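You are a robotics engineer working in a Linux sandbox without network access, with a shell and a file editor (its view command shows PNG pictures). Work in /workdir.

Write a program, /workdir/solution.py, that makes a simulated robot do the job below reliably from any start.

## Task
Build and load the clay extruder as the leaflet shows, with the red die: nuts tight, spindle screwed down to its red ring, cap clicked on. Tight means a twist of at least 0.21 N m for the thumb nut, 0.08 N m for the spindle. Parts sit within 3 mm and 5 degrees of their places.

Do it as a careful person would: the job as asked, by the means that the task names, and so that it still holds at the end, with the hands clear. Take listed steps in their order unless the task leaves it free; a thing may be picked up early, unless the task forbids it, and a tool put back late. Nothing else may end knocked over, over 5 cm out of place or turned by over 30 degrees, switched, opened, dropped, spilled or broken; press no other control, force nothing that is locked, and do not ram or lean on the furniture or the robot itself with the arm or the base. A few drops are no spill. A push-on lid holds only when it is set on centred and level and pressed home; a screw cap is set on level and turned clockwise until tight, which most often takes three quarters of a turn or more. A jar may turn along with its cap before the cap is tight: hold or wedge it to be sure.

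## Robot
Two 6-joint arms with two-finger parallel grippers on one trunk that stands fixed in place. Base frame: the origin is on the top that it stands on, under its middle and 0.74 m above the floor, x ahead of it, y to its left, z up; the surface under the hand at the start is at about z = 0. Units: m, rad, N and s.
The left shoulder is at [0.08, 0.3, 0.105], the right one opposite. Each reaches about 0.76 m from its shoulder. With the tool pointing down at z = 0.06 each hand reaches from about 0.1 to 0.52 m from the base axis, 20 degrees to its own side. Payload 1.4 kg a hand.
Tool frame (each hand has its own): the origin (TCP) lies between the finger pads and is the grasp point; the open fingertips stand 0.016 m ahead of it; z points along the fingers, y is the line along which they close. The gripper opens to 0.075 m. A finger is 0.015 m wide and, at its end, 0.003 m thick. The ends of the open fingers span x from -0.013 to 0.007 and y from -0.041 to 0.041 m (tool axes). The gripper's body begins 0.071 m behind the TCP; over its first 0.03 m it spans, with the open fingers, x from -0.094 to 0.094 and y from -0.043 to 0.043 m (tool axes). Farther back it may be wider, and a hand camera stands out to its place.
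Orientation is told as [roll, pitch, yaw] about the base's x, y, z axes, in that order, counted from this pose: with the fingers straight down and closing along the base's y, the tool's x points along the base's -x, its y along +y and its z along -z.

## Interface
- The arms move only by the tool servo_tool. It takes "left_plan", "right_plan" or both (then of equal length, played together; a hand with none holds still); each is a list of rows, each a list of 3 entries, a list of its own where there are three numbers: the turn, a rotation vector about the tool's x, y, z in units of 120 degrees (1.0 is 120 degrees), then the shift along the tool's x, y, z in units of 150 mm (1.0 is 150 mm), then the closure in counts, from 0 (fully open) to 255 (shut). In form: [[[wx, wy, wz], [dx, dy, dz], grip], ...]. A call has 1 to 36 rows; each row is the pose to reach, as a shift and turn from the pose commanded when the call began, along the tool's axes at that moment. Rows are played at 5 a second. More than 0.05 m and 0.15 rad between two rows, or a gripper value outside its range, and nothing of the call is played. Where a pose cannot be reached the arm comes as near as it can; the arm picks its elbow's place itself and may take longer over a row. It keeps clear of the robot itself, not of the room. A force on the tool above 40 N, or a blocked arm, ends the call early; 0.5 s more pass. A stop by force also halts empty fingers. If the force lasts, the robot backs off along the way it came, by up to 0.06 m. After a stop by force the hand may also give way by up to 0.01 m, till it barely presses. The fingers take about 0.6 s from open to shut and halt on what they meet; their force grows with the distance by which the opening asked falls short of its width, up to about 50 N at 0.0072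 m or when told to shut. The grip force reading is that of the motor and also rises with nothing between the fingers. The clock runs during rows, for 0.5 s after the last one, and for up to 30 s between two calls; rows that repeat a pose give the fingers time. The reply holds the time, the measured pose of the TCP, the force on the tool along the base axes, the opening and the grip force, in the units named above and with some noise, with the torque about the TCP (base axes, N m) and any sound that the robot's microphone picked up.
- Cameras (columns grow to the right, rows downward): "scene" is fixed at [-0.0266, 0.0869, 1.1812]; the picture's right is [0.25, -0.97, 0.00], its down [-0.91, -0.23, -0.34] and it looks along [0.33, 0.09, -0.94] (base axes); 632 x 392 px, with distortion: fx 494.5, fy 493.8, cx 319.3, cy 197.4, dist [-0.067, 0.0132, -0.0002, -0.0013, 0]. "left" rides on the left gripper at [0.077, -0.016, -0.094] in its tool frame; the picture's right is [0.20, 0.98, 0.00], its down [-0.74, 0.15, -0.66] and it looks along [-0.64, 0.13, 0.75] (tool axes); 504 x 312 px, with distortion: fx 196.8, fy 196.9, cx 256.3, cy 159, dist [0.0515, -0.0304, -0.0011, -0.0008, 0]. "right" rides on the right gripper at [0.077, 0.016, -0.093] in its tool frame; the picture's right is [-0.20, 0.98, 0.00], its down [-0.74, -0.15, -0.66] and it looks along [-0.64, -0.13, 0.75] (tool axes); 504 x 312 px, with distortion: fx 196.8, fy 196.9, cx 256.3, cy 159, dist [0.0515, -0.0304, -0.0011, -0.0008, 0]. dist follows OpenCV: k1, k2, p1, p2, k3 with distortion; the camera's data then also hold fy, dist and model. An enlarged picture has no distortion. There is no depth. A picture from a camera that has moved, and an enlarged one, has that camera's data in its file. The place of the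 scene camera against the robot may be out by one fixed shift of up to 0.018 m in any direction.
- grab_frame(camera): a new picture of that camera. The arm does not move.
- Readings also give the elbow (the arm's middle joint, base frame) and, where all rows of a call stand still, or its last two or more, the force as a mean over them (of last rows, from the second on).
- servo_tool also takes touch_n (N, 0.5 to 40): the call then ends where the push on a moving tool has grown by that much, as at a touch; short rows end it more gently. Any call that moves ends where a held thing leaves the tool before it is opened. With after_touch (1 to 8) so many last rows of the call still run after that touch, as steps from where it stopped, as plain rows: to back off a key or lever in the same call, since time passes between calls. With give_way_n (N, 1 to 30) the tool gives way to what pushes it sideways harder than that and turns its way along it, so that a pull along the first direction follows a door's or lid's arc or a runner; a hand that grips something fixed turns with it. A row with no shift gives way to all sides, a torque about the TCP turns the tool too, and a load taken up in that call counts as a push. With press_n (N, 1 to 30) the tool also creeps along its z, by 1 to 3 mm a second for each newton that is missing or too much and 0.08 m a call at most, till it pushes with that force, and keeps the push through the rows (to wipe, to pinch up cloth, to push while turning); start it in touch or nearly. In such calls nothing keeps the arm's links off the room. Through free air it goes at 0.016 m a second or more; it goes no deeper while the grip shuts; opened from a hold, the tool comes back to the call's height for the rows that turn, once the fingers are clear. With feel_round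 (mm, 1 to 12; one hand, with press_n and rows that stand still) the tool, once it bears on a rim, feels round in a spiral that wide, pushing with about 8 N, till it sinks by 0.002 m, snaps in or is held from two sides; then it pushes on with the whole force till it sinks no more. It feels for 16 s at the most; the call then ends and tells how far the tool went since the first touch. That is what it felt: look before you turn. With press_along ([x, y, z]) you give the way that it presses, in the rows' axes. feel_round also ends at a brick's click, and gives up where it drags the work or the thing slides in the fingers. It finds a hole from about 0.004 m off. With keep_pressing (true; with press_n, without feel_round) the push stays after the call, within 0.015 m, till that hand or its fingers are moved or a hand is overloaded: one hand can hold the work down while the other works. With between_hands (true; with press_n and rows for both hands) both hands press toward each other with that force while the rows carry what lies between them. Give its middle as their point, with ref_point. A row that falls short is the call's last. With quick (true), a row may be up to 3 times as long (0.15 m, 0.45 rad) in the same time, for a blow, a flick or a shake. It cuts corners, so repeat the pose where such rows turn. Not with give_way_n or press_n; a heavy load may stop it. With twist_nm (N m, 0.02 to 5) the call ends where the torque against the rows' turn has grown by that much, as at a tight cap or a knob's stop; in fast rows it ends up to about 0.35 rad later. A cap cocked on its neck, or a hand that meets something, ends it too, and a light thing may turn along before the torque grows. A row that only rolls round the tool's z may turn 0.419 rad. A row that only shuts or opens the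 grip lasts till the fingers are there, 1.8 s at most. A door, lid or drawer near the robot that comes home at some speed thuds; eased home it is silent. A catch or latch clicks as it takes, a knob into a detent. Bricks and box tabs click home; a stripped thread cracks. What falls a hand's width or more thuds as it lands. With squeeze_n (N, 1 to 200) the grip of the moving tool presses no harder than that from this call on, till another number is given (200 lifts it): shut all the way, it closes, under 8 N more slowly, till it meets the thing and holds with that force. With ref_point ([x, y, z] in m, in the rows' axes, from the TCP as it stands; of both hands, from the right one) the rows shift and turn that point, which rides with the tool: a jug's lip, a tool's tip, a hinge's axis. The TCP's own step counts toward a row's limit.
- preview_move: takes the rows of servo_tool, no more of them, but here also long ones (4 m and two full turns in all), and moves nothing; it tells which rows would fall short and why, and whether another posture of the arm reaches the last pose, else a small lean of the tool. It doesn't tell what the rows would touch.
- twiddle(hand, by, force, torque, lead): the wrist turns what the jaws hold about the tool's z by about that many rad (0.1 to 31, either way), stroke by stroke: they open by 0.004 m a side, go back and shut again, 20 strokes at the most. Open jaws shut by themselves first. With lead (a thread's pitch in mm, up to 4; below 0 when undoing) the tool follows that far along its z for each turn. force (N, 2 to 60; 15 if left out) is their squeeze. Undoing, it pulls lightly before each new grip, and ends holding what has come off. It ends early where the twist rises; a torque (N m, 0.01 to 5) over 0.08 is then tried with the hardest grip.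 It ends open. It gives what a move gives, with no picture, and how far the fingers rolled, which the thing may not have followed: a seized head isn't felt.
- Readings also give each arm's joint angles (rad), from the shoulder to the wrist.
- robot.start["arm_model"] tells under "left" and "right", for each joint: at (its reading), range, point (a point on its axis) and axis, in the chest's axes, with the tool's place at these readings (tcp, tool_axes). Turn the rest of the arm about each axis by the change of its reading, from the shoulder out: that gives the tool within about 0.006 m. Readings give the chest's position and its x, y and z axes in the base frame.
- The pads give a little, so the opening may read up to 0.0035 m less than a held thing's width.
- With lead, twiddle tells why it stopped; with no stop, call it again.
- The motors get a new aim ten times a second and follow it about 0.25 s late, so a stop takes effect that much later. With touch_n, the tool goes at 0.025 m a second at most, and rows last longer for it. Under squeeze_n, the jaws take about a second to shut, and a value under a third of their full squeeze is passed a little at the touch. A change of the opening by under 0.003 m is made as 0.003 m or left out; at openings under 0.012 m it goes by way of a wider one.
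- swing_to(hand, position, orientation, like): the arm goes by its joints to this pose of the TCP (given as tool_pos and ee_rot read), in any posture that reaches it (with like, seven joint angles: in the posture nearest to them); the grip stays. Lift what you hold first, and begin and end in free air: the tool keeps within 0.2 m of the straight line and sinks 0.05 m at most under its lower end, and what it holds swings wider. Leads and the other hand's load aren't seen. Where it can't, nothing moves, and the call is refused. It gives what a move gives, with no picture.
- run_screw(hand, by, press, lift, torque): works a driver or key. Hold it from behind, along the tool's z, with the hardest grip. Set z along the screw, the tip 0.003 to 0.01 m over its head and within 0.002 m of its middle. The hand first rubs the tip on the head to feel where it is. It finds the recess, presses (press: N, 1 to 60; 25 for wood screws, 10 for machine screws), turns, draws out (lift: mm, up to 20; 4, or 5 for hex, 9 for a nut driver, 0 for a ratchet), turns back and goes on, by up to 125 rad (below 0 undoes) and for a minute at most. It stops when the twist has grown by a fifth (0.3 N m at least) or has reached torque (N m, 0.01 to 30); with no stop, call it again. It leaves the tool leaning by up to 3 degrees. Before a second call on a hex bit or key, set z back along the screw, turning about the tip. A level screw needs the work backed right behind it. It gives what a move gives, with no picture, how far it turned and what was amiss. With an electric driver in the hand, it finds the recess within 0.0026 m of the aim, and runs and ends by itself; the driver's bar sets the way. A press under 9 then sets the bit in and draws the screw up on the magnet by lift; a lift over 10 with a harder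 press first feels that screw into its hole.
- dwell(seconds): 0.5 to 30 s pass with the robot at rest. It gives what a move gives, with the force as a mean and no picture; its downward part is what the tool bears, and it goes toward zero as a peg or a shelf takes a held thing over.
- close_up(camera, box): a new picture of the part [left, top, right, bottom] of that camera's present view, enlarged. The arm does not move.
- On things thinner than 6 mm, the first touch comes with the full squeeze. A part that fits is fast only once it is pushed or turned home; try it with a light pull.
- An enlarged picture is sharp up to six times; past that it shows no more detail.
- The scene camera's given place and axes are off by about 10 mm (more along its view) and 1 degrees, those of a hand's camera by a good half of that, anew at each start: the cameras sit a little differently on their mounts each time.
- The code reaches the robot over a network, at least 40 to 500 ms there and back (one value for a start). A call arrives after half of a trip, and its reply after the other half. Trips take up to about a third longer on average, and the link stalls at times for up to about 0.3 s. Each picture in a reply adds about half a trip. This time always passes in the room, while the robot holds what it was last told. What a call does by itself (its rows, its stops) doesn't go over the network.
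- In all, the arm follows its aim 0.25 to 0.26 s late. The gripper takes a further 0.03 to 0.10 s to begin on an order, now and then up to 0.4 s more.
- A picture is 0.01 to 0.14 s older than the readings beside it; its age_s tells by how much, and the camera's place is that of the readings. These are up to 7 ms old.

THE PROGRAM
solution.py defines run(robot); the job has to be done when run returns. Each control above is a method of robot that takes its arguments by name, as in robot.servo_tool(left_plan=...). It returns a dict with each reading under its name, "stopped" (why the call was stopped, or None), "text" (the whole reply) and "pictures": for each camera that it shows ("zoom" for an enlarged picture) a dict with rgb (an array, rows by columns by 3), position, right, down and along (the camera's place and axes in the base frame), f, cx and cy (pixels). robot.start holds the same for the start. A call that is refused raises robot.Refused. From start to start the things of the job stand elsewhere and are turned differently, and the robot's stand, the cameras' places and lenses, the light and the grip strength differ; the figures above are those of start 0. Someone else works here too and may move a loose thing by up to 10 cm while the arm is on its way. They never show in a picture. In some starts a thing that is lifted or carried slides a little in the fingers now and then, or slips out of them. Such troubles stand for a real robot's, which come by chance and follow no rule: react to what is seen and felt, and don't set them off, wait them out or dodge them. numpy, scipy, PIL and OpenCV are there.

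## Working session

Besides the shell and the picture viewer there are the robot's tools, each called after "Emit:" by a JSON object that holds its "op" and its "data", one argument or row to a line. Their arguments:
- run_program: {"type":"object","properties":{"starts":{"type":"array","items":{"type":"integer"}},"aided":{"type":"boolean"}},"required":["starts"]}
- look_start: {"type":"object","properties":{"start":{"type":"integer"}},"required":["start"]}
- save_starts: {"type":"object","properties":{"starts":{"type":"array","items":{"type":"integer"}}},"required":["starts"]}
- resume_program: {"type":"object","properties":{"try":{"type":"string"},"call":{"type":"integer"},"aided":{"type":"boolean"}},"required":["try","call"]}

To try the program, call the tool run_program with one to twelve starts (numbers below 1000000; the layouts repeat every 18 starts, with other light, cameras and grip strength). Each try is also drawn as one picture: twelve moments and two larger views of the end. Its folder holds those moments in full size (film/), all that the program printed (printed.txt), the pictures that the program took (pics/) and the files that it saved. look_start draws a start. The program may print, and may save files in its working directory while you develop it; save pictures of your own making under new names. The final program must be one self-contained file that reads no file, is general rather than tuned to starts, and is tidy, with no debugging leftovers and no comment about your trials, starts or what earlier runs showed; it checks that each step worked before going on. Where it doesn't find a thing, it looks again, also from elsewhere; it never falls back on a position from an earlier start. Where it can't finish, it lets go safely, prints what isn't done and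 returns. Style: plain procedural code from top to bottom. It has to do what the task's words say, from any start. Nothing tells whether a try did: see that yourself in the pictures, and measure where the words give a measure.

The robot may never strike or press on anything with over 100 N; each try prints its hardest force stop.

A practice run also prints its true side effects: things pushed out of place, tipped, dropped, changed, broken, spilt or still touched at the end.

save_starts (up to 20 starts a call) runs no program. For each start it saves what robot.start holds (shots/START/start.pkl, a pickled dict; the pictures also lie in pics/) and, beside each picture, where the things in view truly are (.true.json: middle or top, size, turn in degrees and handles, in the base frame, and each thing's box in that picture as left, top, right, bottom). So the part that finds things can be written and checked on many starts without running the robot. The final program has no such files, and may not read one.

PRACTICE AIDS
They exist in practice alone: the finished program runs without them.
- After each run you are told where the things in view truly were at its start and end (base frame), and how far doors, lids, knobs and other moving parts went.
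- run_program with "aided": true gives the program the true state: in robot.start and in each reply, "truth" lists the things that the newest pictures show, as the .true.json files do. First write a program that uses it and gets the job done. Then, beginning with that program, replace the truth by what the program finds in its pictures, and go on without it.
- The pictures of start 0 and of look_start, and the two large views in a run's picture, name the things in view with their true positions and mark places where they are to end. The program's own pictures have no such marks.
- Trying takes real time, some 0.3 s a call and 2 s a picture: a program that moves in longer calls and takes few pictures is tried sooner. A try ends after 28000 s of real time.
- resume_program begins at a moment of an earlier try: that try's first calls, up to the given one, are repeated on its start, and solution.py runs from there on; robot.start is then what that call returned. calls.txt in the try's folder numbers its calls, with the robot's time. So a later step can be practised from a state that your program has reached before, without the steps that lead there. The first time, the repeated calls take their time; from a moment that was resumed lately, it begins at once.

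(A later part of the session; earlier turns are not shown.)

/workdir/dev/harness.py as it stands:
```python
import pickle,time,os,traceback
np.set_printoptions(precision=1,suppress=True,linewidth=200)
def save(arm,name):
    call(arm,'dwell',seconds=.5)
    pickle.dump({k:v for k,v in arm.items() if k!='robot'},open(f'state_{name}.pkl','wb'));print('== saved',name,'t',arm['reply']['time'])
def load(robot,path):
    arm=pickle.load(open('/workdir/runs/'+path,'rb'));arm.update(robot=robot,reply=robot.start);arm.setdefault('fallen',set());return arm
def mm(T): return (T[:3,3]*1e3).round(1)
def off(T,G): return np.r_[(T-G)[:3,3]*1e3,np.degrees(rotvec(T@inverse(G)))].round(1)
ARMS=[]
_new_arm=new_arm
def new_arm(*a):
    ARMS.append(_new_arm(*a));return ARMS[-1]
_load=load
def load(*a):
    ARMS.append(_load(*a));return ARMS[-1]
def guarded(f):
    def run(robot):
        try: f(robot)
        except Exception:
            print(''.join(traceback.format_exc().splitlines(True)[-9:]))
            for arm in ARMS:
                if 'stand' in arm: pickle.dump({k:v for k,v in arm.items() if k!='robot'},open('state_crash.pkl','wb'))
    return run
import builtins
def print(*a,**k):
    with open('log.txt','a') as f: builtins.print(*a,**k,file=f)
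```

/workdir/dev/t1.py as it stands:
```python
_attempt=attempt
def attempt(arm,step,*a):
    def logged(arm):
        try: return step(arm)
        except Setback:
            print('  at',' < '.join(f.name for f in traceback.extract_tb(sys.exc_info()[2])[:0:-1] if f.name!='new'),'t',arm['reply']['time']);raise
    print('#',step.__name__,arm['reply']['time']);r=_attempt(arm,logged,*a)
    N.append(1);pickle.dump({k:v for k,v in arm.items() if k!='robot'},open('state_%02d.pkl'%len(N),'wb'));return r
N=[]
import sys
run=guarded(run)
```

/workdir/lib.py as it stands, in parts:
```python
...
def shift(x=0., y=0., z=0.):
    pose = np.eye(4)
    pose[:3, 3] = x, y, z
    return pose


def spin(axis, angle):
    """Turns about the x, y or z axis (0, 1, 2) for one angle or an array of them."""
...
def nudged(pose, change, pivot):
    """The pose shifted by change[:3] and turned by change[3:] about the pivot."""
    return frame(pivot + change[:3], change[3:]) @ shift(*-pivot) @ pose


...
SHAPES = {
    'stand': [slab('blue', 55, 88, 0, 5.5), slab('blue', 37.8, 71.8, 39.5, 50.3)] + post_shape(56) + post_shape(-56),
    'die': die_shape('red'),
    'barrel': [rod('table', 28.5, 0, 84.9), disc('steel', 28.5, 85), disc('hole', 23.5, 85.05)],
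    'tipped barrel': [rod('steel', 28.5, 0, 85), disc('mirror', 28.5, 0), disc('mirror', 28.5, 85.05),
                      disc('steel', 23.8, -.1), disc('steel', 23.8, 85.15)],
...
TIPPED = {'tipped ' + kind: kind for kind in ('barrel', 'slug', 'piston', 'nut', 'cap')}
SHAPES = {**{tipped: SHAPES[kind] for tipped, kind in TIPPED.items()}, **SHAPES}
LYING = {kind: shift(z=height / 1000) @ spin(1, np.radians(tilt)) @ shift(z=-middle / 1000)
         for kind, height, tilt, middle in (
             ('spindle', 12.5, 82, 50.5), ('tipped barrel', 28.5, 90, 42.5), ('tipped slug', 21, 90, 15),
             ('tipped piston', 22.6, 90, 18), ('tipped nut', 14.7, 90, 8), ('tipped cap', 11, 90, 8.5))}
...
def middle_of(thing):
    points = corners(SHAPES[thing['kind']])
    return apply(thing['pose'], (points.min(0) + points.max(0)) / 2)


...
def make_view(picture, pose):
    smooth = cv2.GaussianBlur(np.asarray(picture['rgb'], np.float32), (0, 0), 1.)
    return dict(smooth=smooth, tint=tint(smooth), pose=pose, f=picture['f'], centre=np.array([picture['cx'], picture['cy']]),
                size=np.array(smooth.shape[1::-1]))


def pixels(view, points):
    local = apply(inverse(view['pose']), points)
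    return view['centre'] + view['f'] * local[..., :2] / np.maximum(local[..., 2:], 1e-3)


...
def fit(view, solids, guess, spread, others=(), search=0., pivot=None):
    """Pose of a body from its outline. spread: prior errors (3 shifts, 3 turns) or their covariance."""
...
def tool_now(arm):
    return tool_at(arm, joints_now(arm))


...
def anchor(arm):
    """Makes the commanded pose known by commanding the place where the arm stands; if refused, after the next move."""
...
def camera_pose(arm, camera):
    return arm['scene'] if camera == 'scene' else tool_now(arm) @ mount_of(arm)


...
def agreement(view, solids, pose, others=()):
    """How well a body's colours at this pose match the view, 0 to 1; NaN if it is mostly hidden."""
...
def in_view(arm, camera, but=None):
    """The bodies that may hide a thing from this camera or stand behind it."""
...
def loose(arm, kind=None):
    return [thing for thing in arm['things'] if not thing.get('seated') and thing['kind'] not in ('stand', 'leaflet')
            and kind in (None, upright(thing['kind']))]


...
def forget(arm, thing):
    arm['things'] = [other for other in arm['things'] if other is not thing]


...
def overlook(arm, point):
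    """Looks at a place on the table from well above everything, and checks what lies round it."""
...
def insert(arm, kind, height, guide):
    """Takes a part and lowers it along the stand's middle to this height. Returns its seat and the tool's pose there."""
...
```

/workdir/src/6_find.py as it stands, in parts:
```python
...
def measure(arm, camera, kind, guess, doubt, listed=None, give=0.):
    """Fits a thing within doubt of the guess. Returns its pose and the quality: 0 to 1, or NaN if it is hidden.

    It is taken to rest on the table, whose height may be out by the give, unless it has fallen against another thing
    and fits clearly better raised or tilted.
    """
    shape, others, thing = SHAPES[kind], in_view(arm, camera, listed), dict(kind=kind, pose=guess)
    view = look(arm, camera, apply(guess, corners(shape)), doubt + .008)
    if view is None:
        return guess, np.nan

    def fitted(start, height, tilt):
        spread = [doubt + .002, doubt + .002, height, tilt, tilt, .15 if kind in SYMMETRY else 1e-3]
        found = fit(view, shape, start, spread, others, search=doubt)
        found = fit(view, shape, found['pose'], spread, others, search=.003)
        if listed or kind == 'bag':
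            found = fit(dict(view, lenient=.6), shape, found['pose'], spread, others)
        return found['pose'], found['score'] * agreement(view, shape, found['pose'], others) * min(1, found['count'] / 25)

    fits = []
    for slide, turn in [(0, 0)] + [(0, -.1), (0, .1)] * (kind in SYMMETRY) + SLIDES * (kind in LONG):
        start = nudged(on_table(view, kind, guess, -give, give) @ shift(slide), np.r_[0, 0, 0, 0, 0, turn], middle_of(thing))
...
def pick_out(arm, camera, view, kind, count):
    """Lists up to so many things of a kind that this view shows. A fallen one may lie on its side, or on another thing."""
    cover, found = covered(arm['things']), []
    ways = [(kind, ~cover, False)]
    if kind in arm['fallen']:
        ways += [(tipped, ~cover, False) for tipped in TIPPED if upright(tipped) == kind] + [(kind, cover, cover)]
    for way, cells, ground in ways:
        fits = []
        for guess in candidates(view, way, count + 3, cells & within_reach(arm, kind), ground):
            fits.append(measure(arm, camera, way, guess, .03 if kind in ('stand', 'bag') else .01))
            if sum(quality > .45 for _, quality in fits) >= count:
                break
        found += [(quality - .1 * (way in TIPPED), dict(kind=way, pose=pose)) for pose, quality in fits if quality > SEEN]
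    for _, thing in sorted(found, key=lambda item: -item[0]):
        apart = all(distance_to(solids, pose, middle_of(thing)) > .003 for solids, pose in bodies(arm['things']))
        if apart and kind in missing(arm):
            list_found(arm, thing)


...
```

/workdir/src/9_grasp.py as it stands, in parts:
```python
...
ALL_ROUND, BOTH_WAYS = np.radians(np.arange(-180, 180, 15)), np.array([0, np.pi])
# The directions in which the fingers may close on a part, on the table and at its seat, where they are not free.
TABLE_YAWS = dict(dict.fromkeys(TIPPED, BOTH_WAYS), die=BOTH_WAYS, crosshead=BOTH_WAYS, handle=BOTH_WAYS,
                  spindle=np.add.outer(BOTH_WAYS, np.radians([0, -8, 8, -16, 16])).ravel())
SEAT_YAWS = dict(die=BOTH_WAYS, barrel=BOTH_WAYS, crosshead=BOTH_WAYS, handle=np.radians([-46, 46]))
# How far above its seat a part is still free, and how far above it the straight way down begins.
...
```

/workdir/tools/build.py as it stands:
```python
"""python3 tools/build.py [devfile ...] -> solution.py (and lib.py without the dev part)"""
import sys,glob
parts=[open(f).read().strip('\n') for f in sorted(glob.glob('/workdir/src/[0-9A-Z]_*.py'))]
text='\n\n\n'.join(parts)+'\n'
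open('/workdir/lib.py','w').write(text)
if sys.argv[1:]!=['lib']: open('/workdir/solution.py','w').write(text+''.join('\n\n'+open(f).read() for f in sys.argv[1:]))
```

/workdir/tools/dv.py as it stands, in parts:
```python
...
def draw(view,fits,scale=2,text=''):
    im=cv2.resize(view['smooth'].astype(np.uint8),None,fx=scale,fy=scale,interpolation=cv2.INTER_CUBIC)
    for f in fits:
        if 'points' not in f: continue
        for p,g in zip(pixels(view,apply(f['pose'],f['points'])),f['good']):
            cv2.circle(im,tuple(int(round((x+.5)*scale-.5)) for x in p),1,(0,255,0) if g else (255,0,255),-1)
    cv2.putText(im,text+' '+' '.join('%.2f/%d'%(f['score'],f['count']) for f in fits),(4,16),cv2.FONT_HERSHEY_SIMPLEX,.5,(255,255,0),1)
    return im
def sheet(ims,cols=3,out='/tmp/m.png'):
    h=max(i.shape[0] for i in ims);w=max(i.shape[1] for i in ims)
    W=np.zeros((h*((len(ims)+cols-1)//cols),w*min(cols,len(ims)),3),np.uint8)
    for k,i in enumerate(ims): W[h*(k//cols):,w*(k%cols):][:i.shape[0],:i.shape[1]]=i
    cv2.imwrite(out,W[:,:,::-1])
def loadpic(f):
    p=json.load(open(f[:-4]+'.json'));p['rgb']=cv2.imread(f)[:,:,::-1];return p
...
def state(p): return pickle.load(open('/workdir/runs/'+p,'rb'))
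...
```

View /tmp/m.png

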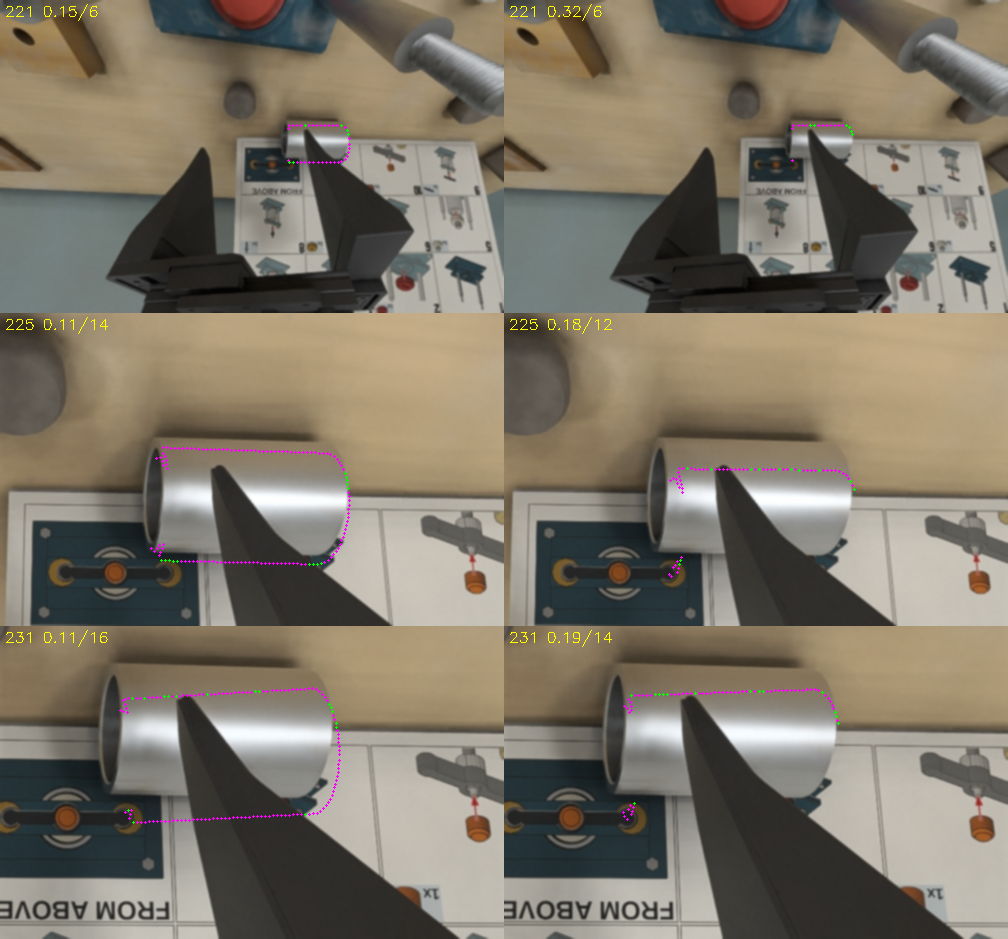

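```bash
cd /workdir && cat > /tmp/a.py <<'EOF'
import sys;sys.path.insert(0,'tools')
from dv import *
d='runs/071_start73/'
A=state('071_start73/state_a.pkl');B=state('071_start73/state_b.pkl')
P=sorted(glob.glob(d+'pics/*_zoom.png'))
ims=[]
G=shift(.521,-.091)@spin(2,np.radians(94))@LYING['tipped barrel'];S=SHAPES['tipped barrel']
rng=np.random.default_rng(0)
for f in P:
    p=loadpic(f);sc=p['position'][2]>1
    v=make_view(p,B['scene'] if sc else camera_pose(A,'right'))
    c=pixels(v,middle_of(dict(kind='tipped barrel',pose=G)))
    if not((c>30).all() and (c<v['size']-30).all()) or v['f']<400: continue
    others=in_view(B,'scene') if sc else in_view(A,'right')
    for L in (.6,1):
      out=[]
      for k in range(4):
        g=nudged(G,np.r_[rng.normal(0,.006,2),0,0,0,rng.normal(0,.08)],np.array([.521,-.091,0]))
        w=dict(v,lenient=L);sp=[.012,.012,.015 if sc else .002,.01,.01,.15]
        r=fit(w,S,g,sp,others,search=.01);r=fit(w,S,r['pose'],sp,others,search=.003)
        m=middle_of(dict(kind='tipped barrel',pose=r['pose']))*1e3
        out.append('%.2f*%.2f (%.0f,%.0f)'%(r['score'],agreement(v,S,r['pose'],others),m[0],m[1]))
      print(f[-12:-9],'f %.0f'%v['f'],L,*out)
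    ims.append(draw(v,[r],1,f[-12:-9]))
sheet(ims[-4:],2)
EOF
python3 /tmp/a.py; ls -d runs/05[2-6]_*; grep -l "tipped barrel" runs/05*/log.txt
```

```text
225 f 541 0.6 0.85*0.65 (514,-94) 0.85*0.65 (514,-94) 0.28*0.77 (533,-89) 0.85*0.65 (514,-94)
225 f 541 1 0.88*0.65 (514,-94) 0.88*0.65 (514,-94) 0.88*0.65 (514,-94) 0.88*0.65 (514,-94)
231 f 618 0.6 0.28*0.78 (531,-89) 0.82*0.63 (514,-95) 0.82*0.63 (514,-95) 0.82*0.63 (514,-95)
231 f 618 1 0.88*0.63 (514,-95) 0.28*0.77 (531,-87) 0.35*0.78 (531,-88) 0.88*0.63 (514,-95)
232 f 650 0.6 0.28*0.75 (530,-87) 0.76*0.63 (515,-94) 0.77*0.63 (515,-94) 0.76*0.63 (515,-94)
232 f 650 1 0.90*0.63 (515,-94) 0.90*0.63 (515,-94) 0.37*0.75 (530,-87) 0.90*0.63 (515,-94)
233 f 678 0.6 0.47*0.10 (515,-94) 0.50*0.08 (514,-95) 0.85*0.09 (514,-95) 0.86*0.09 (515,-94)
233 f 678 1 0.90*0.09 (515,-94) 0.83*0.09 (513,-95) 0.90*0.09 (515,-94) 0.90*0.09 (515,-94)
245 f 2188 0.6 0.90*0.73 (513,-94) 0.90*0.73 (513,-94) 0.90*0.73 (513,-94) 0.90*0.73 (513,-94)
245 f 2188 1 0.94*0.73 (513,-94) 0.94*0.73 (513,-94) 0.94*0.73 (513,-94) 0.47*0.78 (527,-89)
runs/052_start21
runs/053_start36
runs/054_start47
runs/055_start40
runs/056_start21
runs/052_start21/log.txt
runs/053_start36/log.txt
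runs/054_start47/log.txt
runs/056_start21/log.txt
```

View /tmp/m.png

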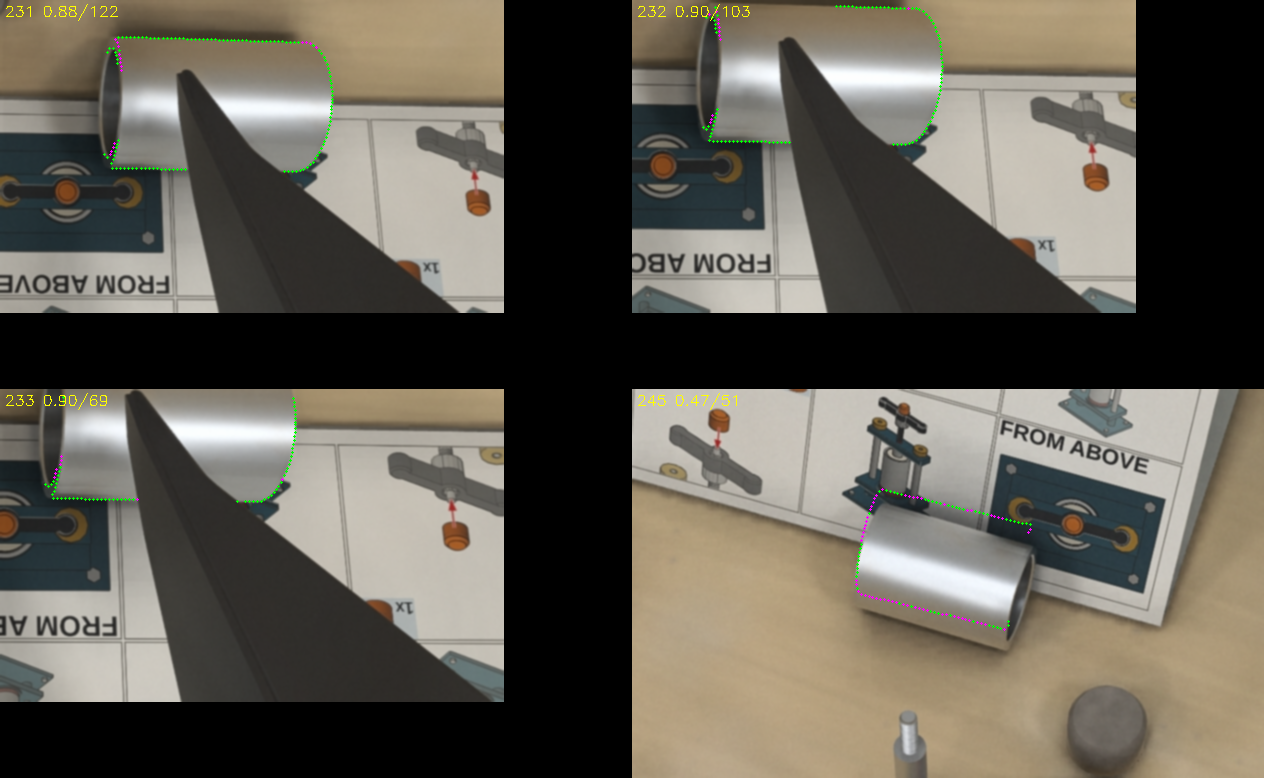

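```bash
cd /workdir && python3 - <<'EOF'
import sys
sys.path.insert(0,'tools'); from sub import sub
sub('src/6_find.py','''    if view is None:
        return guess, np.nan

    def fitted''','''    if view is None:
        return guess, np.nan
    mirroring = kind == 'tipped barrel'  # its flank takes on the colours round it, so any edge counts, but most must fit
    view['lenient'] = float(mirroring)

    def fitted''')
sub('src/6_find.py','''        return found['pose'], found['score'] * agreement(view, shape, found['pose'], others) * min(1, found['count'] / 25)
''','''        score = found['score'] ** (1 + mirroring) * min(1, found['count'] / 25)
        return found['pose'], score * agreement(view, shape, found['pose'], others)
''')
sub('src/6_find.py',"measure(arm, camera, way, guess, .03 if kind in ('stand', 'bag') else .01)","measure(arm, camera, way, guess, .03 if way in ('stand', 'bag', 'tipped barrel') else .01)")
sub('src/9_grasp.py','''TABLE_YAWS = dict(dict.fromkeys(TIPPED, BOTH_WAYS), die=BOTH_WAYS, crosshead=BOTH_WAYS, handle=BOTH_WAYS,
                  spindle=np.add.outer(BOTH_WAYS, np.radians([0, -8, 8, -16, 16])).ravel())
''','''TABLE_YAWS = dict(dict.fromkeys(TIPPED, np.add.outer(BOTH_WAYS, np.radians([0, -14, 14, -28, 28])).ravel()),
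                  spindle=np.add.outer(BOTH_WAYS, np.radians([0, -8, 8, -16, 16])).ravel(),
                  die=BOTH_WAYS, crosshead=BOTH_WAYS, handle=BOTH_WAYS)
''')
EOF
cat > dev/t2.py <<'EOF'
_candidates=candidates
def candidates(view,kind,*a):
    r=_candidates(view,kind,*a)
    if kind=='tipped barrel': print('  cand',kind,[(middle_of(dict(kind=kind,pose=p))*1e3).round()[:2].tolist() for p in r])
    return r
def run(robot):
    arm=load(robot,'070_start73/state_03.pkl');anchor(arm)
    forget(arm,loose(arm,'barrel')[0]);arm['fallen'].add('barrel')
    overlook(arm,tool_now(arm)[:3,3])
    attempt(arm,seat_barrel,2)
run=guarded(run)
EOF
python3 tools/build.py dev/harness.py dev/log.py dev/t2.py; cat dev/t1.py | wc -l; tail -14 dev/log.py | head -3
```

```text
11
    return r
_wrap('ring_height',lambda r,t,arm:print('  ring %.1f'%(r*1e3),_truth(arm,'spindle')))
_call=call
```

```bash
cd /workdir && python3 tools/build.py dev/harness.py dev/log.py dev/t2.py
```

```text
(no output)
```

Emit:
{"op": "resume_program", "data": {
  "try": "062_start73",
  "call": 184,
  "aided": true
}}

```text
start 73: the program ran to its end; ended at 431 s after 99 calls; force stops 0; side effects: none; picture: runs/072_start73/film.png
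truly, at the start (base frame, m): strap die middle [0.431, 0.033, 0.008], turned 131.0 degrees; extruder barrel middle [0.453, -0.112, 0.043], turned 117.0 degrees; clay slug middle [0.479, -0.2, 0.015], turned -93.0 degrees; clay slug middle [0.453, 0.118, 0.015], turned 112.0 degrees; piston middle [0.33, 0.013, 0.018], turned -92.0 degrees; crosshead middle [0.387, -0.485, 0.007], turned 170.0 degrees; wing handle middle [0.24, -0.205, 0.009], turned -71.0 degrees; thumb nut middle [0.133, -0.207, 0.008], turned 108.0 degrees; thumb nut middle [0.212, -0.513, 0.008], turned -87.0 degrees; spindle middle [0.242, -0.404, 0.012], turned -26.0 degrees; lock cap middle [0.229, -0.334, 0.009], turned 166.0 degrees; bagged clay middle [0.45, 0.35, 0.043], turned -94.0 degrees; spindle block middle [0.425, -0.4, 0.017], turned -90.0 degrees; coil die middle [0.265, 0.11, 0.008], turned -70.0 degrees; star die middle [0.255, -0.07, 0.008], turned -70.0 degrees; leaflet middle [0.633, 0.012, 0.133], turned -85.0 degrees
truly, at the end (base frame, m): strap die middle [0.36, -0.201, 0.06], turned 90.0 degrees; extruder barrel middle [0.36, -0.201, 0.105], turned 100.0 degrees; clay slug middle [0.453, 0.118, 0.015], turned 112.0 degrees; piston middle [0.33, 0.013, 0.018], turned -92.0 degrees; crosshead middle [0.387, -0.485, 0.007], turned 170.0 degrees; wing handle middle [0.24, -0.205, 0.009], turned -71.0 degrees; thumb nut middle [0.212, -0.513, 0.008], turned -87.0 degrees; spindle middle [0.242, -0.404, 0.012], turned -26.0 degrees; lock cap middle [0.229, -0.334, 0.009], turned 166.0 degrees; star die middle [0.255, -0.07, 0.008], turned -70.0 degrees; spindle block middle [0.425, -0.4, 0.017], turned -90.0 degrees; leaflet middle [0.634, 0.013, 0.133], turned -85.0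 degrees; coil die middle [0.265, 0.11, 0.008], turned -70.0 degrees
```

```bash
cd /workdir; cat runs/072_*/log.txt | cut -c1-200 | head -60
```

```text
  cand tipped barrel [[503.0, 82.0], [393.0, -25.0], [505.0, 107.0], [508.0, 20.0]]
  fallen 270 right tipped barrel  0.12 [540.  30.  28.] tilt 90 [([0.526, -0.091, 0.028], -176.0, 90)]
  cand tipped barrel [[503.0, 80.0], [505.0, 105.0], [393.0, -28.0], [508.0, 17.0]]
  fallen 270 right tipped barrel  0.12 [537.  29.  28.] tilt 90 [([0.526, -0.091, 0.028], -176.0, 90)]
  cand tipped barrel [[158.0, -285.0], [45.0, 200.0], [510.0, -98.0], [508.0, 152.0]]
  fallen 306 scene tipped barrel  0.65 [513. -94.  28.] tilt 90 [([0.526, -0.091, 0.028], -176.0, 90)]
  fallen 324 right tipped barrel listed 0.51 [515. -97.  28.] tilt 90 [([0.526, -0.091, 0.028], -176.0, 90)]
  detour tipped barrel room -0.4 lean 142 [  60.  -480.    85.2]
  fallen 335 right tipped barrel listed 0.34 [514. -95.  28.] tilt 90 [([0.526, -0.091, 0.028], -176.0, 90)]
  held 351 tipped barrel gap 55.7 fit 0.75/155 [-7.4 -0.2 16.1] lean 139.1 side -0.3 
  grasp 324 tipped barrel True lean 142 [ 516.6 -137.2   28.3] at 3 yaw -28  gap 55.7
  fallen 379 right barrel listed 0.47 [  55. -482.   43.] tilt 0 [([0.071, -0.48, 0.043], 10.0, 180)]
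  laid [  63.7 -480.1   52.7]
  fallen 387 right barrel listed 0.69 [  61. -481.   43.] tilt 0 [([0.071, -0.48, 0.043], 10.0, 180)]
  not seen nut kept
  fallen 391 right barrel listed 0.52 [  58. -483.   42.] tilt 0 [([0.071, -0.48, 0.043], 10.0, 180)]
  held 398 barrel gap 55.7 fit 0.75/148 [ 0.  -0.2 12.7] lean 14.9 side -0.1 [([0.071, -0.48, 0.067], 10.0, 180)]
  grasp 387 barrel True lean 16 [  57.7 -483.    -0.1] at 0 yaw 120  gap 55.7
  held 411 barrel gap 55.7 fit 0.74/190 [ 0.8  0.1 12.2] lean 15.9 side -0.1 [([0.36, -0.2, 0.133], 99.0, 179)]
  held 413 barrel gap 55.7 fit 0.89/229 [ 0.7 -0.1 12.4] lean 16.0 side -0.1 [([0.361, -0.201, 0.116], 99.0, 180)]
  guide stand [ 0.6 -0.1  0.7] 0.66/158
  lower barrel n=1 sight [ 0.5 -0.8 -1.6] [ 0.4 -0.8  8.3] >4 [ 1.8 -0.3  3.7] >-2 [ 0.3 -0.9 -1.6 -0.   0.2 -0.2] [ 0.3 -0.1 -0.3]
  inspect barrel [ 0.1 -0.9 -1.  -0.1  0.3 -0. ] 0.98/223 [([0.36, -0.201, 0.105], 100.0, 180)]
```

```bash
cd /workdir; for f in $(grep -l "Setback.*left the tool\|no longer between" runs/04[3-9]*/log.txt runs/05*/log.txt runs/07*/log.txt); do awk -v f=${f:5:11} '/  held |  grasp /{k=$3; if($3=="tipped")k=$4} /Setback.*(left the tool|no longer between)/{ if(p)print p; match($0,/row [0-9]+/); p=f" "k" "substr($0,RSTART,RLENGTH)" -> ";n=0;next} p&&/  grasp /{print p $3" "$4" "$5" "$6" "$7" "$8" "$9" "$10;p=""} END{if(p)print p" ?"}' $f; done
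```

```text
045_start3/ spindle row 9 -> spindle True lean 60 [ 133.3 -222.7 3.2]
045_start7/ nut  -> nut True lean 27 [299. 169.2 -1.8] gap
046_start3/ nut  -> nut True lean 30 [ 219. -379.6 0.7]
046_start4/ nut  -> nut True lean 30 [ 201.7 -662.9 -2.5]
047_start11 spindle row 7 -> spindle True lean 60 [159.5 61.5 2.5] at
047_start13 nut row 8 -> nut True lean 30 [338.6 139.1 0.2] at
047_start16 slug  -> piston True lean 8 [ 123.6 -179.2 -0.2]
047_start16 nut row 9 -> nut True lean 30 [ 585.1 -410. -0.8]
047_start17 nut row 8 -> nut True lean 12 [153. 227.6 -0.6] at
047_start3/ slug row 5 -> slug True lean 12 [471.4 -55.9 -3. ]
047_start3/ nut row 5 -> nut True lean 30 [ 243.6 -427.5 0.1]
047_start3/ spindle row 6 -> spindle True lean 60 [ 82.4 -538.5 2.9]
048_start16 slug row 6 -> slug True lean 8 [ 253.6 -509.7 -0.4]
050_start32 nut row 8 -> nut True lean 30 [347.9 145.3 -1.3] at
051_start21 barrel row 5 ->  ?
051_start23 barrel row 5 -> barrel True lean 28 [388.4 19.9 -3. ]
051_start34 nut  -> spindle True lean 60 [ 124.6 -443.2 3.1]
051_start40 die row 6 -> die False lean 0 [ 281.6 -443. 3.
051_start46 slug  -> piston True lean 24 [346.8 140.2 -1.2] at
057_start38 nut row 5 -> nut True lean 30 [503.3 136.4 -0.8] at
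057_start38 nut  -> nut True lean 30 [ 56.7 479.1 -0.2]
059_start58 crosshead row 9 -> crosshead True lean 0 [ 281.4 -437.6 -2.3]
059_start58 spindle row 6 -> spindle True lean 60 [ 201.9 -613.5 2.9]
070_start73 nut row 17 -> nut True lean 30 [ 161.3 -222.9 -0.1]
```

```bash
cd /workdir && python3 tools/build.py && cp -r src old/src_073; awk 'length>128' solution.py | wc -l; grep -c "pickle\|open(" solution.py
```

```text
0
0
```

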